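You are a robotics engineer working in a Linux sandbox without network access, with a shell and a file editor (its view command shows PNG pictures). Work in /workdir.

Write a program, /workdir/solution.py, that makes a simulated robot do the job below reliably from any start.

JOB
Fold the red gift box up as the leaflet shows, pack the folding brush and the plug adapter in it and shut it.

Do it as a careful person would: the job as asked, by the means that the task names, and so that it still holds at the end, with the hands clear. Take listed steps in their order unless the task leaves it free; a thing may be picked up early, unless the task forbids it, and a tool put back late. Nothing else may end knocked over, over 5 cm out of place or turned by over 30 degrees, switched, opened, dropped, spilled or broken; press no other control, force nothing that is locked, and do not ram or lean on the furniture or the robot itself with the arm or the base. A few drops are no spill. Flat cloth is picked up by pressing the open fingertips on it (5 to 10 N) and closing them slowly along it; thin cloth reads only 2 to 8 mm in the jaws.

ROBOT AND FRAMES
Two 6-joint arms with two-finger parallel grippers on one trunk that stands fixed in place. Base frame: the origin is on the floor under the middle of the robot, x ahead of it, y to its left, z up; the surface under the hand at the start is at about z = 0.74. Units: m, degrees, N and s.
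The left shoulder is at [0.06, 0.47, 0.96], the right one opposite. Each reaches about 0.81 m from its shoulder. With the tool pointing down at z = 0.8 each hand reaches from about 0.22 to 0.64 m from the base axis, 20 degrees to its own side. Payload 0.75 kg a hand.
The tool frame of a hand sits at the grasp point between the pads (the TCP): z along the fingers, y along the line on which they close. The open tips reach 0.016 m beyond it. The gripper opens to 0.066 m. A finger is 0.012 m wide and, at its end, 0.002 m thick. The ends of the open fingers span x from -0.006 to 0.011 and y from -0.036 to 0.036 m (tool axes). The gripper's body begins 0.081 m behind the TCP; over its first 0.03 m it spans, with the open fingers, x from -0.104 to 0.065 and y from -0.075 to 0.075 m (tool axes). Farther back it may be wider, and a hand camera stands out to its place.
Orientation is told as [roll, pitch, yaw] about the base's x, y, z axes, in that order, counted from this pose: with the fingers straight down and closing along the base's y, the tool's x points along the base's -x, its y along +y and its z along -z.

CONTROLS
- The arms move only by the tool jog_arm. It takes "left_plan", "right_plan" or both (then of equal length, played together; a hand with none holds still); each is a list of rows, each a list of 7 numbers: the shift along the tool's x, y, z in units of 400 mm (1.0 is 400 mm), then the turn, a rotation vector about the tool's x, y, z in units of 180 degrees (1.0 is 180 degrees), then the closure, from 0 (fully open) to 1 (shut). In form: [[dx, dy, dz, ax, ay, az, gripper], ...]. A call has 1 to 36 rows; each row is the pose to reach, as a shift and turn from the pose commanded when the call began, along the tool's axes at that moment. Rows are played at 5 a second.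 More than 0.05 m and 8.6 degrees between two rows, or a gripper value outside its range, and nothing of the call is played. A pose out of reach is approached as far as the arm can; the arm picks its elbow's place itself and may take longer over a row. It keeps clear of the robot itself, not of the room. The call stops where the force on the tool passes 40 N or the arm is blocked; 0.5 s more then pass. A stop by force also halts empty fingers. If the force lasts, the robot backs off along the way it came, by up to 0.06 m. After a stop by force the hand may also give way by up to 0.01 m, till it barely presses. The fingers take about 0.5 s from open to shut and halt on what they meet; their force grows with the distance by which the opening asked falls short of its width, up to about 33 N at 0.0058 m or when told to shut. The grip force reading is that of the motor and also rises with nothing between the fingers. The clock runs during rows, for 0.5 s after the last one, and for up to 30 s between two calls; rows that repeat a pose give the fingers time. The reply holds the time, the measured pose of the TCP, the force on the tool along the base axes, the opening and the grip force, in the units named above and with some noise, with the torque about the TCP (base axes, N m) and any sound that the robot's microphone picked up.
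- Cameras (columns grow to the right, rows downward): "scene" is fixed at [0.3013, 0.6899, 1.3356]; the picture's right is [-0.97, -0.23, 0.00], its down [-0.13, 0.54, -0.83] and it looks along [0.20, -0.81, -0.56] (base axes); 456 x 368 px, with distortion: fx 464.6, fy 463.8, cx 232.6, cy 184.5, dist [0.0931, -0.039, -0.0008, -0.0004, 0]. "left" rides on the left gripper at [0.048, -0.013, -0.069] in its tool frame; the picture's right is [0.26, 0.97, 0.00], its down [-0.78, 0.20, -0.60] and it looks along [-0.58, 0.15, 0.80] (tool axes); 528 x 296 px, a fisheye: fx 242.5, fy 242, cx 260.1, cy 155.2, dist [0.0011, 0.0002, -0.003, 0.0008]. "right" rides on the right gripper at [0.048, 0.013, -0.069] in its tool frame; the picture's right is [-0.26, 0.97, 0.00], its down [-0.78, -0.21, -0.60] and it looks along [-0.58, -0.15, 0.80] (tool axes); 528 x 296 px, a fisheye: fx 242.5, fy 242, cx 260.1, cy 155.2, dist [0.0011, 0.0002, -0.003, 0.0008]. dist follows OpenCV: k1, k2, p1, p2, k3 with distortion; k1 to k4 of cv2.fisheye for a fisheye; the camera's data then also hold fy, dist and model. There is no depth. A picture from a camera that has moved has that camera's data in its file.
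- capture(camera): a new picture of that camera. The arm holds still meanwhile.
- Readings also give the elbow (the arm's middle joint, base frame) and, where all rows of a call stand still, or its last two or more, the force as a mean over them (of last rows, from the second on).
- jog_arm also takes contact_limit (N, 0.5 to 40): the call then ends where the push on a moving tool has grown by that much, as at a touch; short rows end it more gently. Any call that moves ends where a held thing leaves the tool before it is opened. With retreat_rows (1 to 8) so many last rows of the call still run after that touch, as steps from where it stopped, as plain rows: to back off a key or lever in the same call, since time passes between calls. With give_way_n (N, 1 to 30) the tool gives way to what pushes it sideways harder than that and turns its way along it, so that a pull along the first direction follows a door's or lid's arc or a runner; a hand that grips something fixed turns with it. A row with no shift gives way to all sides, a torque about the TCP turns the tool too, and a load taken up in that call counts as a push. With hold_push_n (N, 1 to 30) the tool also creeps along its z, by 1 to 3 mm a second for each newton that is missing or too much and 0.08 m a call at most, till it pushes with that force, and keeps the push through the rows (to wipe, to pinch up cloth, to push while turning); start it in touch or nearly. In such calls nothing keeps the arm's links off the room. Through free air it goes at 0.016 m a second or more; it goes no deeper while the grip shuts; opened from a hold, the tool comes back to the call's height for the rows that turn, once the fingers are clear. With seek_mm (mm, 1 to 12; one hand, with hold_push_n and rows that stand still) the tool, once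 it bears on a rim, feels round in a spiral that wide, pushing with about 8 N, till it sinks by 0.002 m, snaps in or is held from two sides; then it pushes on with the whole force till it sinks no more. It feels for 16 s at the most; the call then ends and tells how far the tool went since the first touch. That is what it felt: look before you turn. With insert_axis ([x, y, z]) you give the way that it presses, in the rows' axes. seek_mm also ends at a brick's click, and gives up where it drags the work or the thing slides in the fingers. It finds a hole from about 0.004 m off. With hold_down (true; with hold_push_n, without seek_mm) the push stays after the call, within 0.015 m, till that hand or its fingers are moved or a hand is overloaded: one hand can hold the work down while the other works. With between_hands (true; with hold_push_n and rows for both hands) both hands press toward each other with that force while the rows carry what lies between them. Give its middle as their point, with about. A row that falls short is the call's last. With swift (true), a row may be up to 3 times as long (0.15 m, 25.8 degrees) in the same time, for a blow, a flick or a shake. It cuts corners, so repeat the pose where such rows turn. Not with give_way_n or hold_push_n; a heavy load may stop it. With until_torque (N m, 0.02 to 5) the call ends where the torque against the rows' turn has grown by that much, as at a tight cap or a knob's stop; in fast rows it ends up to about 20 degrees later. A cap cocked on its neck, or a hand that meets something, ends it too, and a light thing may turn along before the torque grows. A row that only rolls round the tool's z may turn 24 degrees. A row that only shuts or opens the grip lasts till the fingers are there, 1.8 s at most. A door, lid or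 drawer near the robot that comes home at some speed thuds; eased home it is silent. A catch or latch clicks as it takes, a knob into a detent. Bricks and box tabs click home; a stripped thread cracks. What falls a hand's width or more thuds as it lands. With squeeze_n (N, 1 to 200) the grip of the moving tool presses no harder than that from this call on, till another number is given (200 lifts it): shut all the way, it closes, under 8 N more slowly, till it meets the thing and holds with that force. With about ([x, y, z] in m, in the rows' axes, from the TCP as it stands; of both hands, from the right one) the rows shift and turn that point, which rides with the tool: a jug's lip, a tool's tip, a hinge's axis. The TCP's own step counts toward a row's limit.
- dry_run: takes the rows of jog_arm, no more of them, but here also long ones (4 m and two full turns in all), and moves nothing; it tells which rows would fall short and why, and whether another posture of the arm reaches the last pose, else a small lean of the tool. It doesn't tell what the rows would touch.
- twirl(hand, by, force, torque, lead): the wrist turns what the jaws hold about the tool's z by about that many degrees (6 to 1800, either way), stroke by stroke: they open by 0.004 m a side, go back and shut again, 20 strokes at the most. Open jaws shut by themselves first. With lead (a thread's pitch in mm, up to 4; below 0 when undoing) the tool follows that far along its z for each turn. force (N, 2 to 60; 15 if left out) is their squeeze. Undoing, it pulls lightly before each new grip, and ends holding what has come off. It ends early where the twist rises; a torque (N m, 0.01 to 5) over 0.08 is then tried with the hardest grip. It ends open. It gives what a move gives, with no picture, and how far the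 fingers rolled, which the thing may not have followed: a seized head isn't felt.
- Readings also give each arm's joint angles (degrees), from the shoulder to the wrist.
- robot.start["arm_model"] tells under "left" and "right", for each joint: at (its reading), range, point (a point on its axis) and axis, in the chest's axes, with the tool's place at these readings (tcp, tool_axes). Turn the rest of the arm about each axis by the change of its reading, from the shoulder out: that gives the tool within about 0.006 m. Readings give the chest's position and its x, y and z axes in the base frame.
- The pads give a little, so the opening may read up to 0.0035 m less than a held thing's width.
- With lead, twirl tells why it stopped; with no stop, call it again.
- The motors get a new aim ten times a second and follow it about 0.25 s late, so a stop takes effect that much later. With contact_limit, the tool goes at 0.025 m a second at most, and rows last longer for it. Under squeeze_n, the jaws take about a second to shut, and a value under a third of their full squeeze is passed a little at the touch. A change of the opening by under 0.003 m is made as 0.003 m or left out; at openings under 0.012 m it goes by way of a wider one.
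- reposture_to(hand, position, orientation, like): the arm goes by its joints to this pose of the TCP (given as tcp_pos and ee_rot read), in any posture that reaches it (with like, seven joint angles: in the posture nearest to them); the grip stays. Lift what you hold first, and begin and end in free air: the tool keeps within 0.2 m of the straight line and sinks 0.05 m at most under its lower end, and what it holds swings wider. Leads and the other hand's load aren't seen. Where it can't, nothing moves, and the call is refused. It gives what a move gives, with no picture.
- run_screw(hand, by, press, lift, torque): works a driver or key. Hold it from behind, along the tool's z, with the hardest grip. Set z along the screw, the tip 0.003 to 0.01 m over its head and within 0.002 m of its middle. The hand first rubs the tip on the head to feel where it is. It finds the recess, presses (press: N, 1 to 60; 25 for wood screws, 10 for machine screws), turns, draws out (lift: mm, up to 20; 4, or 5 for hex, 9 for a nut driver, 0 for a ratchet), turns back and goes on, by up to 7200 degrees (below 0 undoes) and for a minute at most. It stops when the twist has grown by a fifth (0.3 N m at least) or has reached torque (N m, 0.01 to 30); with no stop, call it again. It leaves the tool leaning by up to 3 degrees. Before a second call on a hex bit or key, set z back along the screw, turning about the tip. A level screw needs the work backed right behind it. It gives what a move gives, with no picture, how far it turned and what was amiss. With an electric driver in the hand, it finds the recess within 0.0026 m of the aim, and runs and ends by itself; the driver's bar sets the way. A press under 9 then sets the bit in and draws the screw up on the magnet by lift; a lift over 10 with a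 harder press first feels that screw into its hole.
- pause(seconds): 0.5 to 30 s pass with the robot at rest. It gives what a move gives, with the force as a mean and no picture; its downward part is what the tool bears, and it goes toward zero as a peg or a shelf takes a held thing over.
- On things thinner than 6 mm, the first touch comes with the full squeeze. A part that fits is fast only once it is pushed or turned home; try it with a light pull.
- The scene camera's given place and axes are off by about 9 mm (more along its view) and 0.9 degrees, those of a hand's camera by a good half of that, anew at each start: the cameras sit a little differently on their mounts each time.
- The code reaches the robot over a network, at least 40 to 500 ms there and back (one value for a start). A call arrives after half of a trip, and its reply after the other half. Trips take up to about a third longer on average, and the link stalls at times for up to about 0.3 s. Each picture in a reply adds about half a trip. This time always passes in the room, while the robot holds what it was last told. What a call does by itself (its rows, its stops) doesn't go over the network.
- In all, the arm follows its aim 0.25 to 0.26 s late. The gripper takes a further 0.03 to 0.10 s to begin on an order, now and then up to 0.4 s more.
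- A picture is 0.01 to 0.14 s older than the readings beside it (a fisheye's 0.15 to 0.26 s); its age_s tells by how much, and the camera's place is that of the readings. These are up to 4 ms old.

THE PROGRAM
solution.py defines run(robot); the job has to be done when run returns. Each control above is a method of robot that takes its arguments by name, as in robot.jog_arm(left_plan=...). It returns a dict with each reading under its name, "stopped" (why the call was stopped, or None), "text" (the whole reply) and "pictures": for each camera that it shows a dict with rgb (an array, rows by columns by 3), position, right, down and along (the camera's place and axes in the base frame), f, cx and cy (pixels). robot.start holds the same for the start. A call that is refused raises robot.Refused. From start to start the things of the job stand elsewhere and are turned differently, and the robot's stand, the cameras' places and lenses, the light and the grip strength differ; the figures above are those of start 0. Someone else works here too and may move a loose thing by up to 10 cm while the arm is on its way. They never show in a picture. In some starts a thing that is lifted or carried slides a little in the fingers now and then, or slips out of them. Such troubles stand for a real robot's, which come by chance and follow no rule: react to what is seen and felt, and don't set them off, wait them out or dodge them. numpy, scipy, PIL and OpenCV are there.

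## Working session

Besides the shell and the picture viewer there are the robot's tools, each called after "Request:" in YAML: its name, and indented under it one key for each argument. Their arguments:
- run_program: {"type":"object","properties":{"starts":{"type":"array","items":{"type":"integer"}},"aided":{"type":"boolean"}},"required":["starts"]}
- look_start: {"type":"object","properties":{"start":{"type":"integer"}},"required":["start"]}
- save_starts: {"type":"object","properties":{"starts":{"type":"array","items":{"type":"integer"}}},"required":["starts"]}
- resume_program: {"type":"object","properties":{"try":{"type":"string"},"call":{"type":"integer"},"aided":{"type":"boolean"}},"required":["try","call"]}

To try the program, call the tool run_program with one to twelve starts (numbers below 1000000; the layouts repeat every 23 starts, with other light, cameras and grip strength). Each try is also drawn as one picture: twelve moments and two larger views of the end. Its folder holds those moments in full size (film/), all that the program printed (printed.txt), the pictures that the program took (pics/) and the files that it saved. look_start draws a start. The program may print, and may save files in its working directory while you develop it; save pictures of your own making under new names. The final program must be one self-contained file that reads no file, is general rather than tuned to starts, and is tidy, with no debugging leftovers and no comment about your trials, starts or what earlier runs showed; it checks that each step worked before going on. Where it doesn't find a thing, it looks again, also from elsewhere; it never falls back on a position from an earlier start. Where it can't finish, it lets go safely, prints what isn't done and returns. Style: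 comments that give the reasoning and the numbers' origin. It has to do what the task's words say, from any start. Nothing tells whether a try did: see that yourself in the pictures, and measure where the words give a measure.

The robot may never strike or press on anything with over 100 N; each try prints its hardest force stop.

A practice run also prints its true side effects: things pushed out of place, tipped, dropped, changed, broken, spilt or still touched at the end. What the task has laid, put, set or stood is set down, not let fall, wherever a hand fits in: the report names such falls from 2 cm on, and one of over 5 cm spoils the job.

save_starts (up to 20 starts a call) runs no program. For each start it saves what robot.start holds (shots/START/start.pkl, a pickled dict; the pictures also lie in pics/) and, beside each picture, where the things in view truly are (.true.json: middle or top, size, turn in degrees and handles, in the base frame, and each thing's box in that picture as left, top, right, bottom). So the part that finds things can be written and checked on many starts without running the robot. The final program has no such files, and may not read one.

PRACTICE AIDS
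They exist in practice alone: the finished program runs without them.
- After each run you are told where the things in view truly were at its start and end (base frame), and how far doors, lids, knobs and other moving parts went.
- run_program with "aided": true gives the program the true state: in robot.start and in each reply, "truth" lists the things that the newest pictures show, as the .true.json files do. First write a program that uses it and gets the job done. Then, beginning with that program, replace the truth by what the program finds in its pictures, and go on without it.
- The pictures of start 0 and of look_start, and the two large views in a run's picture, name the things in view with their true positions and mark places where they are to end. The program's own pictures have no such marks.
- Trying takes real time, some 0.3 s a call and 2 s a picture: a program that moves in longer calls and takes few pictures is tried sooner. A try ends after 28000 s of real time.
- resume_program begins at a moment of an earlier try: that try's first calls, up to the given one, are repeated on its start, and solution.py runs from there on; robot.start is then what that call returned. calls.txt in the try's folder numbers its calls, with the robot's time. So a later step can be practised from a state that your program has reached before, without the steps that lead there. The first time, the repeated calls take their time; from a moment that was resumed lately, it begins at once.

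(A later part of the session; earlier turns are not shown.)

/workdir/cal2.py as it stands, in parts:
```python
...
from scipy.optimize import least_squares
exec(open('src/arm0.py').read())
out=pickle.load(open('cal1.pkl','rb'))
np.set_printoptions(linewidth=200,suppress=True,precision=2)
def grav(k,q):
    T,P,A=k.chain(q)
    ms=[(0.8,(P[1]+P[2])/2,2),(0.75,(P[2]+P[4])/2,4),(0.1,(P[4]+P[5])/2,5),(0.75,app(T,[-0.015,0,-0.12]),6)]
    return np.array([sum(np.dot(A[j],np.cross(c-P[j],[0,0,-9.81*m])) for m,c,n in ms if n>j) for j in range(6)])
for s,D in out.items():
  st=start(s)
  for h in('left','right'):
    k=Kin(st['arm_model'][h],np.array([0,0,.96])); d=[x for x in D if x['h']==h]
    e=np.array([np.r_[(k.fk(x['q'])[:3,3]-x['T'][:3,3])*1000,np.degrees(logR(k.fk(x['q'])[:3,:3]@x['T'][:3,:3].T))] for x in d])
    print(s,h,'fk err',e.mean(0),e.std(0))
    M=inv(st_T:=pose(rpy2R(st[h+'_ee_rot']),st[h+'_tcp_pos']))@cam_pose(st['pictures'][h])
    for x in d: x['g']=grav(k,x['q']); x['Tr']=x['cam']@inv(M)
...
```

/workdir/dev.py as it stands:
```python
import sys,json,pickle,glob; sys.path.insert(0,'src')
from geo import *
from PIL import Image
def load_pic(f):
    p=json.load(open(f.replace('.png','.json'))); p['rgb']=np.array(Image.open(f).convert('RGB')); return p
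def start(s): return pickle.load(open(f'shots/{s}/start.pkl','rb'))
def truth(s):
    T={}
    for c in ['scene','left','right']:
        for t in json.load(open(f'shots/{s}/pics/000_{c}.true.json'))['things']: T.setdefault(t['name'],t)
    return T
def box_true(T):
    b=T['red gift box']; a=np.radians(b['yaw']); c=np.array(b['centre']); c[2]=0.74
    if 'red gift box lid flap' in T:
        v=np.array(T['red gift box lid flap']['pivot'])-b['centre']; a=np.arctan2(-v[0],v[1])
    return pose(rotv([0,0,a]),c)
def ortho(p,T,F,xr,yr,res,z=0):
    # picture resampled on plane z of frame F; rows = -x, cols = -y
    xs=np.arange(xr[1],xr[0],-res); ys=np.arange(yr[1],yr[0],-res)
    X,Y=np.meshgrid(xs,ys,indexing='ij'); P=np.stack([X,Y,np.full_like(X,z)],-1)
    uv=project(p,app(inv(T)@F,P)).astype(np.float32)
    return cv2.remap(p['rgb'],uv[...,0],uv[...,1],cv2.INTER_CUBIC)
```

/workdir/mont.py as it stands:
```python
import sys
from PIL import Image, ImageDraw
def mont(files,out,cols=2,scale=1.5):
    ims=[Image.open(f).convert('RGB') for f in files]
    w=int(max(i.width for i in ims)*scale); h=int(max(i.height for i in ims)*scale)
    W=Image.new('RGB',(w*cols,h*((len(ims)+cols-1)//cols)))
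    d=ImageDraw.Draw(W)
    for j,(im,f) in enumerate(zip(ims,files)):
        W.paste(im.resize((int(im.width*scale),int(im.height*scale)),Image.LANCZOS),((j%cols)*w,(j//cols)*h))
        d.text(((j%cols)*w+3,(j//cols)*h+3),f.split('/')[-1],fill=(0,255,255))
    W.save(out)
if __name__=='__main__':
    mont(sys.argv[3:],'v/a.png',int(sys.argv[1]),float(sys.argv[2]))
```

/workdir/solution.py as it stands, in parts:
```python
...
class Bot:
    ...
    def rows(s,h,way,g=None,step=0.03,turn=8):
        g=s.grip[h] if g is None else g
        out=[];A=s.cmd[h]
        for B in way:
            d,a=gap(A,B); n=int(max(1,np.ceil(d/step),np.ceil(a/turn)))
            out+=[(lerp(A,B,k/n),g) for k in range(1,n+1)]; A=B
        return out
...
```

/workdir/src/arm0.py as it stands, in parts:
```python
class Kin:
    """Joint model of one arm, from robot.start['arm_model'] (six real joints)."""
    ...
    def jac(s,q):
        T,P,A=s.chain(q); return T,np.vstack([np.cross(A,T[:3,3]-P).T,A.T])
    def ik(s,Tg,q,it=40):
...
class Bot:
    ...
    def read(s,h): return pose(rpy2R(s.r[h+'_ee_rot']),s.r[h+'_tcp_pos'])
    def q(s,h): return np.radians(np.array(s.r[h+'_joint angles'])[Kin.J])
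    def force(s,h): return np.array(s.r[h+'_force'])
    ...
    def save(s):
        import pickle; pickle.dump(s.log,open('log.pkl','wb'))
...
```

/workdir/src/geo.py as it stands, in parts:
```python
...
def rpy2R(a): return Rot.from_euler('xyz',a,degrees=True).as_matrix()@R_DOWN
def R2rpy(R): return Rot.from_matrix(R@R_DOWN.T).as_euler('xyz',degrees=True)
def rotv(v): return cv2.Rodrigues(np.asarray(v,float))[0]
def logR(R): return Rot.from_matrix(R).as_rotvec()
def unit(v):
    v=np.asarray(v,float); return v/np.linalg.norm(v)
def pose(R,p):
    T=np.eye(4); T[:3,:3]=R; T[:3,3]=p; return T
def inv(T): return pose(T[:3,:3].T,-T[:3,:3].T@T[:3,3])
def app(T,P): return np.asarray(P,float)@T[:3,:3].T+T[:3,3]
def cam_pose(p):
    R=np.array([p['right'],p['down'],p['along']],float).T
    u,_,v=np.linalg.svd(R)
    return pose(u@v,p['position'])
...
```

Request:
run_program:
  starts: [8,3]

```text
start 8: the program ran to its end; ended at 292 s after 137 calls; force stops 0; side effects: none; picture: runs/006_start8/film.png
truly, at the start (base frame, m): red gift box middle [0.355, -0.144, 0.741], turned 2.0 degrees; folding brush middle [0.575, -0.019, 0.75], turned 47.0 degrees; red gift box inside top [0.355, -0.142, 0.743], turned 2.0 degrees; plug adapter middle [0.59, -0.214, 0.751], turned -128.0 degrees; red gift box lid middle [0.348, 0.041, 0.741], turned to -0.0 degrees (shut 90.0, open 0.0); red gift box back wall middle [0.352, -0.049, 0.741], turned to -0.0 degrees (shut 90.0, open 0.0); red gift box lid flap middle [0.344, 0.126, 0.741], turned to -0.0 degrees (shut 90.0, open 0.0); red gift box right lid wing middle [0.456, 0.049, 0.741], turned to 0.0 degrees (shut 90.0, open 0.0); red gift box left lid wing middle [0.24, 0.04, 0.741], turned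 to 0.0 degrees (shut 90.0, open 0.0); red gift box right back ear middle [0.472, -0.047, 0.741], turned to 0.0 degrees (shut 90.0, open 0.0); red gift box left back ear middle [0.232, -0.056, 0.741], turned to 0.0 degrees (shut 90.0, open 0.0); short finger middle [0.465, 0.195, 0.76], turned -90.0 degrees; red gift box inner wall middle [0.362, -0.302, 0.741], turned to -0.0 degrees (shut 90.0, open 0.0); red gift box wall top middle [0.361, -0.271, 0.741], turned to -0.0 degrees (shut 90.0, open 0.0); red gift box front wall middle [0.359, -0.239, 0.741], turned to -0.0 degrees (shut 90.0, open 0.0); red gift box right side middle [0.475, -0.139, 0.741], turned to -0.0 degrees (shut 90.0, open 0.0)
truly, at the end (base frame, m): red gift box middle [0.355, -0.144, 0.741], turned 2.0 degrees; folding brush middle [0.575, -0.019, 0.75], turned 47.0 degrees; red gift box inside top [0.355, -0.142, 0.743], turned 2.0 degrees; plug adapter middle [0.59, -0.214, 0.751], turned -128.0 degrees; red gift box right front ear middle [0.479, -0.232, 0.741], turned to -0.0 degrees (shut 90.0, open 0.0); red gift box front wall middle [0.359, -0.239, 0.741], turned to -0.0 degrees (shut 90.0, open 0.0); red gift box wall top middle [0.361, -0.271, 0.741], turned to -0.0 degrees (shut 90.0, open 0.0); red gift box right side middle [0.475, -0.139, 0.741], turned to -0.0 degrees (shut 90.0, open 0.0); red gift box inner wall middle [0.362, -0.302, 0.741], turned to -0.0 degrees (shut 90.0, open 0.0); red gift box right back ear middle [0.472, -0.047, 0.741], turned to 0.0 degrees (shut 90.0, open 0.0); red gift box back wall middle [0.352, -0.049, 0.741], turned to -0.0 degrees (shut 90.0, open 0.0); red gift box left front ear middle [0.239, -0.241, 0.741], turned to -0.0 degrees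 (shut 90.0, open 0.0); red gift box left side middle [0.235, -0.149, 0.741], turned to -0.0 degrees (shut 90.0, open 0.0); red gift box left back ear middle [0.232, -0.056, 0.741], turned to 0.0 degrees (shut 90.0, open 0.0); red gift box left lid wing middle [0.24, 0.04, 0.741], turned to 0.0 degrees (shut 90.0, open 0.0); red gift box right lid wing middle [0.456, 0.049, 0.741], turned to 0.0 degrees (shut 90.0, open 0.0)
truly, parts that move: red gift box lid turns from 90 (shut) to 0 (open) degrees: -0 at the start, -0 to -0 on the way, -0 at the end; red gift box back wall turns from 90 (shut) to 0 (open) degrees: -0 at the start, -0 to -0 on the way, -0 at the end; red gift box lid flap turns from 90 (shut) to 0 (open) degrees: -0 at the start, -0 to -0 on the way, -0 at the end; red gift box right lid wing turns from 90 (shut) to 0 (open) degrees: 0 at the start, 0 to 0 on the way, 0 at the end; red gift box left lid wing turns from 90 (shut) to 0 (open) degrees: 0 at the start, 0 to 0 on the way, 0 at the end; red gift box right back ear turns from 90 (shut) to 0 (open) degrees: 0 at the start, 0 to 0 on the way, 0 at the end; red gift box left back ear turns from 90 (shut) to 0 (open) degrees: 0 at the start, 0 to 0 on the way, 0 at the end; red gift box inner wall turns from 90 (shut) to 0 (open) degrees: -0 at the start, -0 to -0 on the way, -0 at the end
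/workdir/runs/006_start8 ['.link', 'solution.py', 'printed.txt', 'pics'] True
None 1.6
None 3.7
0 0.066 0.066 0.0
0.25 0.0499 0.0499 0.1
0.5 0.0331 0.0331 0.1
0.75 0.017 0.017 0.0
1 0.0 0.0 26.4

start 3: the program ran to its end; ended at 271 s after 137 calls; force stops 0; side effects: none; picture: runs/006_start3/film.png
truly, at the start (base frame, m): red gift box middle [0.337, -0.035, 0.741], turned -11.0 degrees; folding brush middle [0.621, 0.116, 0.75], turned 104.0 degrees; red gift box inside top [0.337, -0.033, 0.743], turned -11.0 degrees; plug adapter middle [0.577, -0.158, 0.751], turned 73.0 degrees; lamp lens middle [0.487, 0.685, 0.753], turned -90.0 degrees; small roller middle [0.487, 0.809, 0.771], turned -90.0 degrees; red gift box left front ear middle [0.201, -0.103, 0.741], turned to -0.0 degrees (shut 90.0, open 0.0); red gift box front wall middle [0.318, -0.129, 0.741], turned to -0.0 degrees (shut 90.0, open 0.0); heat dial middle [0.487, 0.746, 0.748], turned -50.0 degrees; red gift box wall top middle [0.312, -0.16, 0.741], turned to -0.0 degrees (shut 90.0, open 0.0); red gift box inner wall middle [0.306, -0.191, 0.741], turned to -0.0 degrees (shut 90.0, open 0.0); medium roller middle [0.559, 0.684, 0.771], turned -90.0 degrees; red gift box left side middle [0.219, -0.012, 0.741], turned to -0.0 degrees (shut 90.0, open 0.0); small roller middle [0.559, 0.746, 0.771], turned -90.0 degrees; air baffle middle [0.52, 0.585, 0.752], turned -90.0 degrees; medium roller middle [0.559, 0.809, 0.771], turned -90.0 degrees
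truly, at the end (base frame, m): red gift box middle [0.337, -0.035, 0.741], turned -11.0 degrees; folding brush middle [0.621, 0.116, 0.75], turned 104.0 degrees; red gift box inside top [0.337, -0.033, 0.743], turned -11.0 degrees; plug adapter middle [0.577, -0.158, 0.751], turned 73.0 degrees; red gift box right front ear middle [0.437, -0.149, 0.741], turned to -0.0 degrees (shut 90.0, open 0.0); red gift box inner wall middle [0.306, -0.191, 0.741], turned to -0.0 degrees (shut 90.0, open 0.0); red gift box wall top middle [0.312, -0.16, 0.741], turned to -0.0 degrees (shut 90.0, open 0.0); red gift box front wall middle [0.318, -0.129, 0.741], turned to -0.0 degrees (shut 90.0, open 0.0); red gift box right side middle [0.455, -0.058, 0.741], turned to -0.0 degrees (shut 90.0, open 0.0); red gift box left lid wing middle [0.267, 0.17, 0.741], turned to 0.0 degrees (shut 90.0, open 0.0); red gift box left front ear middle [0.201, -0.103, 0.741], turned to -0.0 degrees (shut 90.0, open 0.0); red gift box right back ear middle [0.472, 0.033, 0.741], turned to 0.0 degrees (shut 90.0, open 0.0); red gift box left back ear middle [0.237, 0.079, 0.741], turned to 0.0 degrees (shut 90.0, open 0.0); red gift box back wall middle [0.355, 0.058, 0.741], turned to -0.0 degrees (shut 90.0, open 0.0); red gift box left side middle [0.219, -0.012, 0.741], turned to -0.0 degrees (shut 90.0, open 0.0); red gift box lid middle [0.372, 0.147, 0.741], turned to -0.0 degrees (shut 90.0, open 0.0)
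truly, parts that move: red gift box left front ear turns from 90 (shut) to 0 (open) degrees: -0 at the start, -0 to -0 on the way, -0 at the end; red gift box front wall turns from 90 (shut) to 0 (open) degrees: -0 at the start, -0 to -0 on the way, -0 at the end; red gift box wall top turns from 90 (shut) to 0 (open) degrees: -0 at the start, -0 to -0 on the way, -0 at the end; red gift box inner wall turns from 90 (shut) to 0 (open) degrees: -0 at the start, -0 to -0 on the way, -0 at the end; red gift box left side turns from 90 (shut) to 0 (open) degrees: -0 at the start, -0 to -0 on the way, -0 at the end; red gift box right front ear turns from 90 (shut) to 0 (open) degrees: -0 at the start, -0 to -0 on the way, -0 at the end; red gift box right side turns from 90 (shut) to 0 (open) degrees: -0 at the start, -0 to -0 on the way, -0 at the end; red gift box lid turns from 90 (shut) to 0 (open) degrees: -0 at the start, -0 to -0 on the way, -0 at the end
/workdir/runs/006_start3 ['.link', 'solution.py', 'printed.txt', 'pics'] True
None 1.8
None 4.4
0 0.0659 0.0659 0.1
0.25 0.0499 0.0499 0.1
0.5 0.033 0.033 0.0
0.75 0.017 0.017 0.1
1 0.0 0.0 25.1
```

```bash
cd /workdir; cat > cal4.py <<'E'
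from dev import *
from scipy.optimize import least_squares
exec(open('src/arm0.py').read())
np.set_printoptions(linewidth=200,suppress=True,precision=2)
src=open('cal2.py').read(); exec(src[src.index('def grav'):src.index('for s,D in')])
for s in (8,3):
  L=pickle.load(open(f'runs/006_start{s}/log.pkl','rb')); st=start(s)
  for h in('left','right'):
    k=Kin(st['arm_model'][h],np.array([0,0,.96])); QC=[];Q=[];G=[];TAU=[]
    for i,e in enumerate(L[16:]):
        if e['kind']!='jog': continue
        q=np.radians(np.array(e['r'][h+'_joint angles'])[Kin.J]); qc,_=k.ik(e['cmd'][h],q); qr,_=k.ik(pose(rpy2R(e['r'][h+'_ee_rot']),e['r'][h+'_tcp_pos']),q)
        QC.append(np.degrees(qc));Q.append(np.degrees(qr));G.append(grav(k,q)); TAU.append(k.jac(q)[1].T@np.r_[e['r'].get(h+'_mean force',e['r'][h+'_force']),e['r'][h+'_torque']])
    QC,Q,G,TAU=map(np.array,(QC,Q,G,TAU)); print(s,h)
    for j in range(6):
        def sim(v):
            tg=QC[1:,j]+v[0]*G[1:,j]+v[3]; f=v[1]+v[2]*np.abs(G[1:,j]); return np.clip(Q[:-1,j],tg-f,tg+f)-Q[1:,j]
        r=least_squares(lambda v:np.r_[sim(v),v[3]*.3,v[0]*.1,v[2]*.1],[0,.3,0,0]); 
        A=np.c_[Q[:,j]-QC[:,j],G[:,j],np.ones(len(Q))]; c=np.linalg.lstsq(A,TAU[:,j],rcond=None)[0]
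        print('  ',j,'sag,f,f/g,off',r.x.round(3),'res',sim(r.x).std().round(3),'| tau fit',c.round(3),(TAU[:,j]-A@c).std().round(3),'G',G[:,j].min().round(2),G[:,j].max().round(2))
    if s==8 and h=='right':
        for i in range(1,16): print(QC[i]-QC[i-1],Q[i]-Q[i-1],Q[i]-QC[i])
E
python3 cal4.py
```

```text
8 left
   0 sag,f,f/g,off [0.   0.22 0.   0.01] res 0.064 | tau fit [ 0.39  0.   -0.  ] 0.342 G 0.0 0.0
   1 sag,f,f/g,off [ 0.15 -0.02  0.1   0.04] res 0.082 | tau fit [ 0.6  -0.03 -0.18] 0.439 G 3.27 6.56
   2 sag,f,f/g,off [0.13 0.35 0.03 0.16] res 0.119 | tau fit [ 2.78 -0.48  0.01] 0.468 G 2.63 3.61
   3 sag,f,f/g,off [ 0.69  0.09  0.23 -0.01] res 0.21 | tau fit [ 0.14  0.1  -0.02] 0.232 G -0.48 0.35
   4 sag,f,f/g,off [ 0.59  0.09 -0.08 -0.04] res 0.147 | tau fit [ 0.13 -0.09 -0.01] 0.678 G -0.38 0.38
   5 sag,f,f/g,off [-1.08  0.3   0.33  0.07] res 0.25 | tau fit [ 0.1   0.1  -0.01] 0.049 G -0.08 0.1
8 right
   0 sag,f,f/g,off [ 0.    0.3   0.   -0.01] res 0.076 | tau fit [ 0.52  0.   -0.04] 0.283 G 0.0 0.0
   1 sag,f,f/g,off [0.16 0.21 0.07 0.02] res 0.076 | tau fit [ 1.08 -0.08 -0.25] 0.473 G 3.65 7.47
   2 sag,f,f/g,off [0.11 0.21 0.07 0.23] res 0.108 | tau fit [ 2.48 -0.36 -0.15] 0.448 G 2.34 3.78
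   3 sag,f,f/g,off [ 0.7   0.12  0.   -0.02] res 0.197 | tau fit [0.12 0.19 0.01] 0.192 G -0.14 0.52
   4 sag,f,f/g,off [ 0.36  0.04  0.17 -0.05] res 0.164 | tau fit [ 0.4  -0.38  0.08] 0.595 G -0.47 0.44
   5 sag,f,f/g,off [-1.84  0.22 -0.15 -0.01] res 0.2 | tau fit [ 0.1   0.09 -0.  ] 0.049 G -0.07 0.04
[-0.25  0.21  0.22  4.24 -2.22 -0.76] [ 0.03  0.16  0.34  3.95 -2.2  -0.82] [ 0.14  0.17  0.23 -0.53 -0.07  0.61]
[-0.74 -0.68 -0.07 -1.89 -0.2   0.19] [-0.61 -0.    0.06 -1.3  -0.11 -0.34] [0.26 0.85 0.37 0.06 0.02 0.08]
[-0.9   2.64 -3.22  5.49 -0.12 -7.49] [-0.9   1.99 -2.53  5.28 -0.11 -7.57] [ 0.26  0.21  1.05 -0.14  0.03  0.01]
[-0.15  0.23  0.08  0.54 -0.21 -0.89] [-0.14  0.17 -0.11  0.57 -0.35 -0.66] [ 0.27  0.15  0.87 -0.11 -0.11  0.24]
[ 3.26 -5.12 -0.01  7.13  7.49 14.02] [ 2.64 -4.01 -0.05  6.72  7.5  13.49] [-0.36  1.26  0.82 -0.53 -0.1  -0.29]
[-0.86  0.33 -0.65  1.72 -0.25  1.34] [-0.14 -0.05 -0.53  1.8  -0.17  1.56] [ 0.36  0.88  0.94 -0.45 -0.01 -0.07]
[ 0.09 -0.19  0.85  0.07  0.03 -1.43] [-0.01 -0.1   0.17  0.18 -0.08 -0.86] [ 0.26  0.97  0.26 -0.33 -0.13  0.49]
[ 4.59 -3.   -3.75  3.53 -5.04 -3.04] [ 3.88 -2.7  -3.03  3.79 -4.46 -3.44] [-0.44  1.27  0.98 -0.08  0.46  0.09]
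[ 0.03 -0.64 -0.    0.54 -0.14 -0.38] [ 0.18 -0.62 -0.13  0.34 -0.35 -0.3 ] [-0.29  1.29  0.86 -0.28  0.25  0.17]
[ 0.67  0.17  0.55 -2.13  3.66  4.04] [ 0.66  0.   -0.14 -1.89  3.49  3.66] [-0.29  1.12  0.17 -0.04  0.08 -0.21]
[-0.18  0.5  -0.65 -0.48 -1.13 -0.27] [-0.07 -0.02 -0.   -0.07 -1.19 -0.1 ] [-0.18  0.6   0.81  0.36  0.02 -0.04]
[-0.58 -0.41 -1.99 -3.16 -7.59  3.11] [-0.25 -0.04 -1.68 -3.79 -7.33  3.04] [ 0.15  0.96  1.12 -0.26  0.27 -0.11]
[ 0.16 -1.41  0.77 -1.4  -2.25  0.19] [ 0.   -1.07 -0.07 -1.13 -2.33  0.38] [-0.01  1.3   0.29  0.01  0.19  0.07]
[ 0.12 -0.14 -0.26  0.05  0.27 -0.14] [-0.06 -0.08  0.05  0.02  0.28 -0.19] [-0.19  1.37  0.6  -0.01  0.21  0.03]
[ 0.15 -0.13 -0.08  0.29 -0.55  0.26] [ 0.08 -0.29 -0.06 -0.04 -0.75  0.22] [-0.26  1.21  0.62 -0.34  0.   -0.01]
3 left
   0 sag,f,f/g,off [0.   0.28 0.   0.04] res 0.082 | tau fit [0.4 0.  0. ] 0.356 G 0.0 0.0
   1 sag,f,f/g,off [0.15 0.18 0.07 0.03] res 0.095 | tau fit [ 0.58 -0.07  0.04] 0.442 G 3.3 6.56
   2 sag,f,f/g,off [0.08 0.35 0.04 0.39] res 0.133 | tau fit [ 2.6  -0.24 -0.77] 0.53 G 2.62 3.6
   3 sag,f,f/g,off [ 0.61  0.14  0.05 -0.03] res 0.201 | tau fit [ 0.18  0.06 -0.02] 0.222 G -0.48 0.35
   4 sag,f,f/g,off [ 0.69  0.13 -0.12 -0.12] res 0.181 | tau fit [-0.24  0.12 -0.05] 0.699 G -0.37 0.38
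   5 sag,f,f/g,off [-2.46  0.26  0.17  0.09] res 0.219 | tau fit [ 0.07  0.11 -0.  ] 0.049 G -0.08 0.1
3 right
   0 sag,f,f/g,off [ 0.    0.24  0.   -0.01] res 0.076 | tau fit [ 0.56  0.   -0.02] 0.249 G 0.0 0.0
   1 sag,f,f/g,off [ 0.17  0.12  0.08 -0.05] res 0.078 | tau fit [ 1.08 -0.11 -0.11] 0.424 G 3.66 7.47
   2 sag,f,f/g,off [ 0.18  0.33  0.01 -0.04] res 0.11 | tau fit [ 2.53 -0.68  0.9 ] 0.508 G 2.34 3.78
   3 sag,f,f/g,off [0.56 0.12 0.01 0.02] res 0.168 | tau fit [0.19 0.12 0.01] 0.17 G -0.14 0.52
   4 sag,f,f/g,off [ 0.28  0.09  0.14 -0.05] res 0.17 | tau fit [ 0.41 -0.35  0.06] 0.559 G -0.47 0.44
   5 sag,f,f/g,off [-0.97  0.23 -0.06  0.  ] res 0.226 | tau fit [0.09 0.2  0.  ] 0.048 G -0.07 0.04
```

```bash
cd /workdir; ls runs/006_start8/pics/*.png | tr '\n' ' '; python3 - <<'E'
from dev import *
from mont import mont
f=sorted(glob.glob('runs/006_start8/pics/*_right.png'))
l=sorted(glob.glob('runs/006_start8/pics/*_left.png'))
ims=[load_pic(x)['rgb'] for x in (f[1],f[3],f[5],l[5])]
ims=[cv2.resize((255*(im/255.)**0.5).astype(np.uint8),None,fx=1.75,fy=1.75,interpolation=cv2.INTER_CUBIC) for im in ims]
Image.fromarray(np.vstack([np.hstack(ims[:2]),np.hstack(ims[2:])])).save('v/a.png')
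E
```

```text
runs/006_start8/pics/000_left.png runs/006_start8/pics/000_right.png runs/006_start8/pics/000_scene.png runs/006_start8/pics/005_left.png runs/006_start8/pics/006_right.png runs/006_start8/pics/008_left.png runs/006_start8/pics/009_right.png runs/006_start8/pics/011_left.png runs/006_start8/pics/013_right.png runs/006_start8/pics/015_left.png runs/006_start8/pics/016_right.png runs/006_start8/pics/018_left.png runs/006_start8/pics/020_right.png 
```

View /workdir/v/a.png

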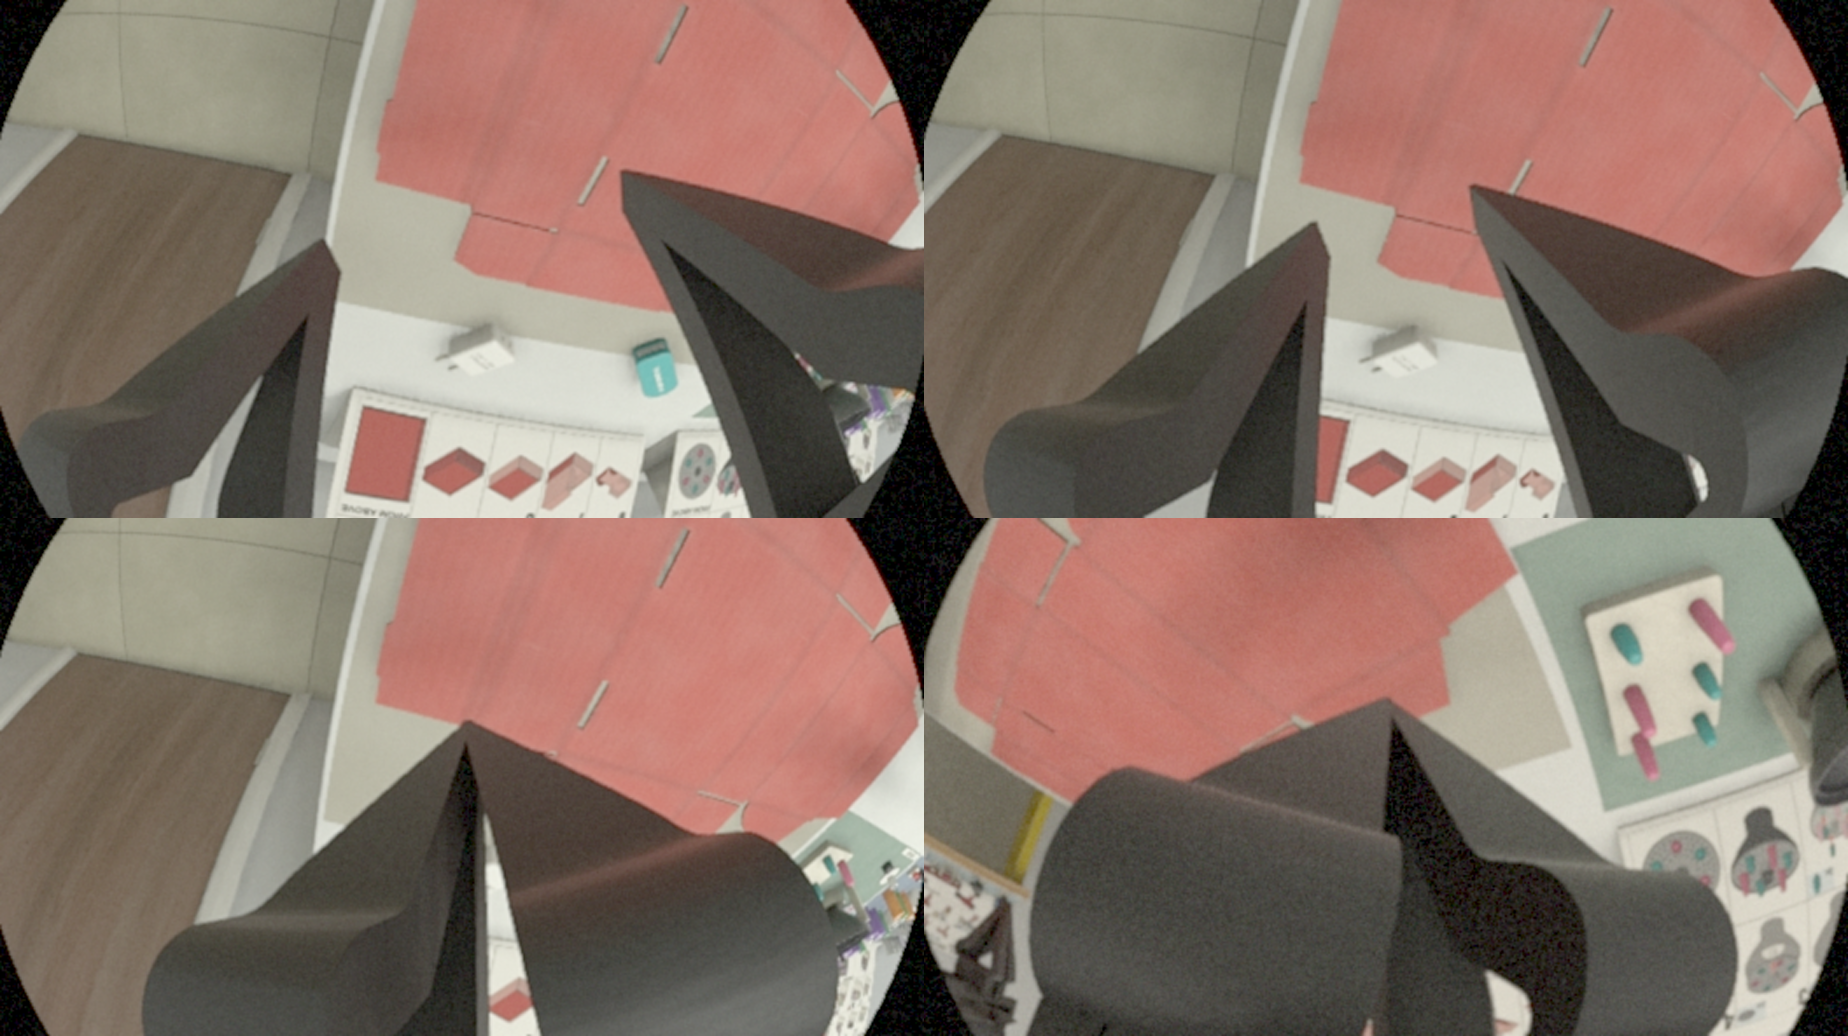

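```bash
cd /workdir; cat > src/arm.py <<'E'
def frame(z,y):
    z=unit(z); y=unit(np.asarray(y,float)-np.dot(y,z)*z); return np.array([np.cross(y,z),y,z]).T
def lerp(A,B,t): return pose(A[:3,:3]@rotv(t*logR(A[:3,:3].T@B[:3,:3])),A[:3,3]+t*(B[:3,3]-A[:3,3]))
def gap(A,B): return np.linalg.norm(B[:3,3]-A[:3,3]),np.degrees(np.linalg.norm(logR(A[:3,:3].T@B[:3,:3])))
def shift(T,d): return pose(T[:3,:3],T[:3,3]+d)
def twist(v): return pose(rotv(v[:3]),v[3:6])
JOINTS=[0,1,3,4,5,6]
STIFF=np.array([0.75,4.6,4.0,0.6,0.65,0.18])*57.3
class Arm:
    def __init__(s,hand,start):
        m=start['arm_model'][hand]; chest=np.array([0,0,0.96]); s.hand=hand
        s.q0=np.radians(np.array(m['at'])[JOINTS]); s.lim=np.radians(np.array(m['range'])[JOINTS])
        s.pt=np.array(m['point'])[JOINTS]+chest; s.ax=np.array([unit(m['axis'][j]) for j in JOINTS])
        u,_,v=np.linalg.svd(np.array(m['tool_axes']).T)
        s.T0=pose(u@v,np.array(m['tcp'])+chest)
        s.err=np.zeros(18); s.closure=0.; s.q=s.q0.copy()
        s.update(start); s.cmd=s.read; s.qc=s.q.copy(); s.qd=s.q.copy(); s.side=np.zeros(6)
        s.mount=inv(s.read)@cam_pose(start['pictures'][hand])
    def update(s,r):
        h=s.hand; s.read=pose(rpy2R(r[h+'_ee_rot']),r[h+'_tcp_pos'])
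        s.q=s.ik(s.read,np.radians(np.array(r[h+'_joint angles'])[JOINTS]),true=False,margin=-0.1)[0]
        s.force=np.array(r.get(h+'_mean force',r[h+'_force'])); s.gap=r[h+'_finger_gap']
    def chain(s,q,true=True,err=None):
        T=np.eye(4); P=[];A=[]
        if true:
            e=s.err if err is None else err
            R=rotv(e[:3]); T=pose(R,s.pt[1]-R@s.pt[1]+e[3:6]); q=q+e[6:12]
        for i in range(6):
            P.append(app(T,s.pt[i])); A.append(T[:3,:3]@s.ax[i])
            R=rotv(s.ax[i]*(q[i]-s.q0[i])); T=T@pose(R,s.pt[i]-R@s.pt[i])
        return T@s.T0,np.array(P),np.array(A)
    def fk(s,q,true=True,err=None): return s.chain(q,true,err)[0]
    def jac(s,q,true=True):
        T,P,A=s.chain(q,true); return T,np.vstack([np.cross(A,T[:3,3]-P).T,A.T])
    def ik(s,Tg,q,true=True,margin=0.06):
        q=np.array(q,float)
        for _ in range(40):
            T,J=s.jac(q,true); e=np.r_[Tg[:3,3]-T[:3,3],0.2*cv2.Rodrigues(Tg[:3,:3]@T[:3,:3].T)[0].ravel()]
            if np.linalg.norm(e)<2e-5: break
            J[3:]*=0.2; d=J.T@np.linalg.solve(J@J.T+1e-5*np.eye(6),e)
            q=np.clip(q+d*min(1,0.4/(np.abs(d).max()+1e-12)),s.lim[:,0]+margin,s.lim[:,1]-margin)
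        return q,float(np.linalg.norm(e))
    def solve(s,T):
        """joints for a true pose, elbow up and wrist unflipped; None if out of reach"""
        d=T[:3,3]-s.pt[1]
        for roll in (0,2,-2):
            q,e=s.ik(T,[np.arctan2(d[1],d[0])*np.sign(s.ax[0][2]),0.6,1.2,0,1.2,roll])
            if e<1e-3 and abs(q[3])<2.2 and q[2]>0.3 and q[4]>0.1: return q
    @property
    def now(s): return s.fk(s.q)
    @property
    def aim(s): return s.fk(s.qd)
    def camera(s,pic,err=None):
        e=s.err if err is None else err
        return s.fk(pic['q'],True,e)@s.mount@twist(e[12:])
    def gravity(s,q):
        T,P,A=s.chain(q,False); tau=np.zeros(6)
        for m,c,n in ((0.8,(P[1]+P[2])/2,2),(0.75,(P[2]+P[4])/2,4),(0.1,(P[4]+P[5])/2,5),(0.75,app(T,[-0.015,0,-0.12]),6)):
            tau[:n]+=(A[:n]*np.cross(c-P[:n],[0,0,-9.81*m])).sum(1)
        return tau
    def servo(s,q):
        g=s.gravity(q)
        sag=np.radians(np.array([0,0.158,0.18,0.65,0.45,0])*g)
        band=np.radians([0.26,0.13+0.08*abs(g[1]),0.45,0.12,0.09,0.22])
        return sag,band
    def line(s,way,step=0.02,turn=6):
        """joint path through true poses, in straight pieces"""
        out=[];A=s.aim;q=s.qd
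        for B in way:
            d,a=gap(A,B); n=int(max(1,np.ceil(d/step),np.ceil(a/turn)))
            for k in range(1,n+1):
                q,e=s.ik(lerp(A,B,k/n),q)
                if e>2e-3: raise RuntimeError('%s hand cannot reach %s (%.3f)'%(s.hand,np.round(B[:3,3],3),e))
                out.append(q)
            A=B
        return out
    def sweep(s,q1):
        n=int(np.abs(q1-s.qd).max()/0.015)+2; qs=[s.qd+(q1-s.qd)*t for t in np.linspace(0,1,n)]; out=[]; last=s.aim
        for i in range(1,n):
            d,a=gap(last,s.fk(qs[i]))
            if d>0.028 or a>6: out.append(qs[i-1]); last=s.fk(qs[i-1])
        return out+[q1]
    def commands(s,qs,closure=None,push=None):
        """commanded poses that make the soft joints follow qs; push: force (N) on top"""
        out=[]; n=len(qs)
        cl=np.broadcast_to(s.closure if closure is None else closure,(n,)); F=np.broadcast_to(np.zeros(3) if push is None else push,(n,3))
        for q,c,f in zip(qs,cl,F):
            sag,band=s.servo(q)
            s.side=np.clip(s.side+(q-s.qd)/np.radians(0.08),-1,1); s.qd=q
            qc=q-sag+s.side*band+s.jac(q)[1][:3].T@f/STIFF
            T=s.fk(qc,False); last=out[-1][0] if out else s.cmd
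            d,a=gap(last,T); m=int(max(1,np.ceil(d/0.048),np.ceil(a/8.3)))
            out.append((T,float(c),m)); s.qc=qc
        return out

class Bot:
    def __init__(s,robot,start=None):
        s.robot=robot; s.r=robot.start; s.log=[]; s.calls=0
        s.arms={h:Arm(h,start or robot.start) for h in('left','right')}
    def note(s,kind,r,**k):
        s.calls+=1
        if 'left_tcp_pos' in r:
            s.r=r
            for a in s.arms.values(): a.update(r)
        s.truth={t['name'].replace('red gift box ',''):t for t in r.get('truth',[])}
        s.log.append(dict(kind=kind,r=dict(r),qc={h:a.qc for h,a in s.arms.items()},qd={h:a.qd for h,a in s.arms.items()},q={h:a.q for h,a in s.arms.items()},**k))
    def sync(s,a,q):
        T=a.fk(q,False); like=np.zeros(7); like[JOINTS]=np.degrees(q)
        r=s.robot.reposture_to(hand=a.hand,position=[float(x) for x in T[:3,3]],orientation=[float(x) for x in R2rpy(T[:3,:3])],like=[float(x) for x in like])
        a.cmd=T; a.qc=q; s.note('rep',r); a.qd=a.q.copy(); a.side[:]=0
    def play(s,plans,hold=0,**opt):
        n=max(len(p) for p in plans.values()); rows={a:[] for a in plans}
        for i in range(n+hold):
            now={a:p[i] if i<len(p) else (*p[-1][:2],1) for a,p in plans.items()}; m=max(x[2] for x in now.values())
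            for a,(T,c,_) in now.items():
                A=rows[a][-1][0] if rows[a] else a.cmd
                rows[a]+=[(lerp(A,T,k/m),c) for k in range(1,m+1)]
        n=len(next(iter(rows.values())))
        for i in range(0,n,36):
            args={}
            for a,p in rows.items():
                Ti=inv(a.cmd); out=[]
                for T,c in p[i:i+36]:
                    D=Ti@T; out.append([float(x) for x in np.r_[D[:3,3]/0.4,logR(D[:3,:3])/np.pi,c]])
                args[a.hand+'_plan']=out; a.cmd,a.closure=p[i:i+36][-1]
            r=s.robot.jog_arm(**args,**opt); s.note('jog',r)
            if r['stopped'] or 'out of reach' in r['text']:
                raise RuntimeError('STOP %s %s'%(r['stopped'],[l for l in r['text'].split('\n') if 'reach' in l]))
    def go(s,a,*way,closure=None,push=None,step=0.02,turn=6,hold=0,**opt):
        s.play({a:a.commands(a.line(way,step,turn),closure,push)},hold,**opt)
    def travel(s,a,T,closure=None,hold=0):
        q=a.solve(T)
        if q is None: raise RuntimeError('%s: no ik %s'%(a.hand,T[:3,3]))
        s.play({a:a.commands(a.sweep(q),closure)},hold)
    def shot(s,c):
        r=s.robot.capture(camera=c); p=r['pictures'][c]
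        if c in s.arms:
            a=s.arms[c]; p['q']=a.ik(cam_pose(p)@inv(a.mount),a.q,False,-0.1)[0]; p['gap']=a.gap
        p['cam']=c; s.note('shot',r,cam=c); return p
def down(p,az=0,tilt=0,spin=0):
    """tool leaning by tilt towards azimuth az; at spin 0 the big camera block is on top"""
    return pose(rpy2R([0,-tilt,az])@rotv([0,0,np.radians(spin)]),p)
E
cat > cal5.py <<'E'
from dev import *
from scipy.optimize import least_squares
exec(open('src/arm.py').read())
out=pickle.load(open('cal1.pkl','rb')); np.set_printoptions(linewidth=200,suppress=True,precision=2); C={}
for s,D in out.items():
  for h in('left','right'):
    a=Arm(h,start(s)); d=[x for x in D if x['h']==h]
    for x in d: x['q']=a.ik(x['cam']@inv(a.mount),x['q'],False,-.1)[0]
    def res(v):
        r=[]
        for x in d:
            Dl=inv(x['true'])@a.camera(x,v); c=np.array([0,0,.13]); r+=list((app(Dl,c)-c)*1000)+list(logR(Dl[:3,:3])*200)
        return np.r_[r,v/np.array([.01]*3+[.005]*3+[.02]*3+[.05]*3+[.01]*3+[.005]*3)*.7]
    v=least_squares(res,np.zeros(18),loss='cauchy').x; C[s,h]=v
    print(s,h,np.degrees(v[:3]),v[3:6]*1e3,np.degrees(v[6:12]),np.degrees(v[12:15]),v[15:]*1e3)
pickle.dump(C,open('cal5.pkl','wb'))
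E
python3 cal5.py
cat > devrun.py <<'E'
# dev helpers that are prepended to experiments
import pickle,os,sys,traceback
def true_box(b):
    t=b.truth['red gift box']; c=np.array(t['centre']); c[2]=0.74
    return pose(rotv([0,0,np.radians(t['yaw'])]),c)
def angles(b): return {k:t['now'] for k,t in b.truth.items() if 'now' in t and abs(t['now'])>0.5}
def tell(b,a,F,tag=''):
    T=inv(F)@a.now; D=inv(F)@a.aim; t=b.truth.get('red gift box',{})
    print(b.calls,tag,a.hand[0],'tip',np.round(app(T,[0,0,.016])*1000,1),'off',np.round((T[:3,3]-D[:3,3])*1000,1),'F',np.round(F[:3,:3].T@a.force,1),'gap',a.gap,t.get('centre'),t.get('yaw'),angles(b),[l for l in b.r['text'].split('\n') if 'sound' in l or 'heard' in l])
def tipped(R,p,tip=(0,0,.016)): return pose(R,np.asarray(p)-R@np.asarray(tip))
def devmain(robot,body):
    b=None
    st=pickle.load(open('/workdir/resume.pkl','rb')) if robot.start['time_s']>0.5 else None
    if st is None:
        b=Bot(robot); b.truth={t['name'].replace('red gift box ',''):t for t in robot.start.get('truth',[])}; b.mem={}
    else:
        b=st; b.robot=robot; b.log=[]
    def mark(name):
        rb,lg=b.robot,b.log; b.robot=None; b.log=[]; m=b.__dict__.pop('mark',None)
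        pickle.dump(b,open('ck_%s_%d.pkl'%(name,b.calls),'wb')); b.robot,b.log,b.mark=rb,lg,m; print('MARK',name,b.calls)
    b.mark=mark
    try: body(b,st is not None)
    except Exception: traceback.print_exc(file=sys.stdout)
    finally:
        for e in b.log:
            if 'pictures' in e['r']: e['r']['pictures']={c:{k:v for k,v in p.items()} for c,p in e['r']['pictures'].items()}
        pickle.dump(b.log,open('log.pkl','wb'))
def run(robot): devmain(robot,body)
E
cat > exp1.py <<'E'
def body(b,resumed):
    C=pickle.load(open('/workdir/cal5.pkl','rb')); L,R=b.arms['left'],b.arms['right']
    for h,a in b.arms.items(): a.err=C[8,h]
    F=true_box(b)
    b.sync(R,R.solve(down([0.36,-0.3,0.92],30,10))); b.sync(L,L.solve(down([0.36,0.2,0.92],-45,20)))
    b.mark('sync')
    # views of the right hand
    for spin in (0,90,180-20,-90):
        b.travel(R,down([0.34,-0.06,0.86],90,0,spin-50+50),closure=0,hold=2)
        b.travel(L,down([0.32,0.10,0.86],-90,50,0),closure=0,hold=2)
        b.shot('left')
        if spin in (0,90):
            b.go(R,R.aim,closure=1,hold=4); b.shot('left')
        b.travel(L,down([0.32,0.17,0.88],-90,45,0),closure=0)
    b.travel(L,down([0.36,0.2,0.92],-45,20))
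    # press test
    Rr=down([0,0,0],40,0)[:3,:3]; p=np.array([0.42,-0.14,0.743])
    b.travel(R,tipped(Rr,p+[0,0,.04]),closure=1)
    for z in (20,10,6,4,2,0,-2,-4,-6,-10,-15,-20,-25):
        b.go(R,tipped(Rr,p+[0,0,z/1000]),step=.005,hold=2); tell(b,R,F,z)
    for d in ((4,0),(8,0),(12,0),(0,0),(-4,0),(-8,0),(-12,0),(0,0),(0,4),(0,8),(0,12),(0,0),(0,-4),(0,-8),(0,-12),(0,0)):
        b.go(R,tipped(Rr,p+np.r_[d,-25]/1000),step=.005,hold=2); tell(b,R,F,d)
    b.go(R,tipped(Rr,p+[0,0,.04]))
E
cat > mk.sh <<'E'
cat src/geo.py src/arm.py devrun.py "$@" > solution.py
E
sh mk.sh exp1.py
```

```text
8 left [ 0.35 -0.42 -0.18] [-3.31 -1.85  0.94] [ 0.89  0.23  0.08 -3.2  -1.56  1.01] [-0.39  0.37  0.2 ] [-0.29  1.42  5.05]
8 right [-0.17 -0.47  0.1 ] [ 4.8  -0.07  2.  ] [ 0.44  0.25  0.65 -1.82  0.34 -1.24] [-0.24  0.14  0.09] [-4.17 -3.87  6.41]
14 left [ 0.38 -0.13 -0.21] [-6.37 -5.66  0.92] [ 1.18  0.36 -0.31 -4.91 -1.62 -1.16] [ 0.14 -0.27 -0.11] [-0.97  1.83  4.02]
14 right [0.14 0.41 0.04] [-1.19 -4.44 -1.82] [ 0.16 -0.14 -0.6   0.5  -0.21 -0.88] [0.09 0.43 0.21] [ 0.73 -0.35 -9.7 ]
3 left [-0.12 -0.11  0.19] [ 5.04 -1.01  0.34] [-0.99 -0.07  0.14  2.72  2.28  0.28] [-0.14 -0.08 -0.05] [-1.97 -1.85 -2.55]
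3 right [ 0.09 -0.23 -0.  ] [-4.15 -1.37 -0.28] [-0.01  0.23 -0.14  0.07 -1.1   4.14] [-0.4   0.03  0.07] [ 7.46 -3.08  4.24]
```

Request:
run_program:
  starts: [8]
  aided: true

```text
start 8: the program ran to its end; ended at 4 s after 2 calls; force stops 0; side effects: none; picture: runs/007_start8/film.png
truly, at the start (base frame, m): red gift box middle [0.355, -0.144, 0.741], turned 2.0 degrees; folding brush middle [0.575, -0.019, 0.75], turned 47.0 degrees; red gift box inside top [0.355, -0.142, 0.743], turned 2.0 degrees; plug adapter middle [0.59, -0.214, 0.751], turned -128.0 degrees; red gift box lid middle [0.348, 0.041, 0.741], turned to -0.0 degrees (shut 90.0, open 0.0); red gift box back wall middle [0.352, -0.049, 0.741], turned to -0.0 degrees (shut 90.0, open 0.0); red gift box lid flap middle [0.344, 0.126, 0.741], turned to -0.0 degrees (shut 90.0, open 0.0); red gift box right lid wing middle [0.456, 0.049, 0.741], turned to 0.0 degrees (shut 90.0, open 0.0); red gift box left lid wing middle [0.24, 0.04, 0.741], turned to 0.0 degrees (shut 90.0, open 0.0); red gift box right back ear middle [0.472, -0.047, 0.741], turned to 0.0 degrees (shut 90.0, open 0.0); red gift box left back ear middle [0.232, -0.056, 0.741], turned to 0.0 degrees (shut 90.0, open 0.0); short finger middle [0.465, 0.195, 0.76], turned -90.0 degrees; red gift box inner wall middle [0.362, -0.302, 0.741], turned to -0.0 degrees (shut 90.0, open 0.0); red gift box wall top middle [0.361, -0.271, 0.741], turned to -0.0 degrees (shut 90.0, open 0.0); red gift box front wall middle [0.359, -0.239, 0.741], turned to -0.0 degrees (shut 90.0, open 0.0); red gift box right side middle [0.475, -0.139, 0.741], turned to -0.0 degrees (shut 90.0, open 0.0)
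truly, at the end (base frame, m): red gift box middle [0.355, -0.144, 0.741], turned 2.0 degrees; folding brush middle [0.575, -0.019, 0.75], turned 47.0 degrees; red gift box inside top [0.355, -0.142, 0.743], turned 2.0 degrees; plug adapter middle [0.59, -0.214, 0.751], turned -128.0 degrees; red gift box inner wall middle [0.362, -0.302, 0.741], turned to -0.0 degrees (shut 90.0, open 0.0); red gift box wall top middle [0.361, -0.271, 0.741], turned to -0.0 degrees (shut 90.0, open 0.0); short finger middle [0.465, 0.195, 0.76], turned -90.0 degrees; red gift box lid flap middle [0.344, 0.126, 0.741], turned to -0.0 degrees (shut 90.0, open 0.0); red gift box front wall middle [0.359, -0.239, 0.741], turned to -0.0 degrees (shut 90.0, open 0.0); long finger middle [0.465, 0.245, 0.766], turned -90.0 degrees; long finger middle [0.515, 0.195, 0.766], turned -90.0 degrees; red gift box left front ear middle [0.239, -0.241, 0.741], turned to -0.0 degrees (shut 90.0, open 0.0); short finger middle [0.515, 0.245, 0.76], turned -90.0 degrees; red gift box right front ear middle [0.479, -0.232, 0.741], turned to -0.0 degrees (shut 90.0, open 0.0); red gift box lid middle [0.348, 0.041, 0.741], turned to -0.0 degrees (shut 90.0, open 0.0); red gift box right lid wing middle [0.456, 0.049, 0.741], turned to 0.0 degrees (shut 90.0, open 0.0)
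truly, parts that move: red gift box lid turns from 90 (shut) to 0 (open) degrees: -0 at the start, -0 to -0 on the way, -0 at the end; red gift box back wall turns from 90 (shut) to 0 (open) degrees: -0 at the start, -0 to -0 on the way, -0 at the end; red gift box lid flap turns from 90 (shut) to 0 (open) degrees: -0 at the start, -0 to -0 on the way, -0 at the end; red gift box right lid wing turns from 90 (shut) to 0 (open) degrees: 0 at the start, 0 to 0 on the way, 0 at the end; red gift box left lid wing turns from 90 (shut) to 0 (open) degrees: 0 at the start, 0 to 0 on the way, 0 at the end; red gift box right back ear turns from 90 (shut) to 0 (open) degrees: 0 at the start, 0 to 0 on the way, 0 at the end; red gift box left back ear turns from 90 (shut) to 0 (open) degrees: 0 at the start, 0 to 0 on the way, 0 at the end; red gift box inner wall turns from 90 (shut) to 0 (open) degrees: -0 at the start, -0 to -0 on the way, -0 at the end
Traceback (most recent call last):
  File "solution.py", line 204, in devmain
    try: body(b,st is not None)
         ~~~~^^^^^^^^^^^^^^^^^^
  File "solution.py", line 216, in body
    b.mark('sync')
    ~~~~~~^^^^^^^^
  File "solution.py", line 202, in mark
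    pickle.dump(b,open('ck_%s_%d.pkl'%(name,b.calls),'wb')); b.robot,b.log,b.mark=rb,lg,m; print('MARK',name,b.calls)
    ~~~~~~~~~~~^^^^^^^^^^^^^^^^^^^^^^^^^^^^^^^^^^^^^^^^^^^^
_pickle.PicklingError: Can't pickle <class '<run_path>.Bot'>: import of module '<run_path>' failed
```

```bash
cd /workdir; cat > mk.sh <<'E'
cat src/geo.py src/arm.py $(ls src/x_*.py 2>/dev/null) devrun.py "$@" > devlib.py
python3 -c "import ast;ast.parse(open('devlib.py').read())"
cat > solution.py <<'F'
import sys,shutil
sys.path.insert(0,'/workdir'); sys.dont_write_bytecode=True
shutil.copy('/workdir/devlib.py','devlib_used.py')
import devlib
def run(robot): devlib.run(robot)
F
E
sh mk.sh exp1.py
```

```text
(no output)
```

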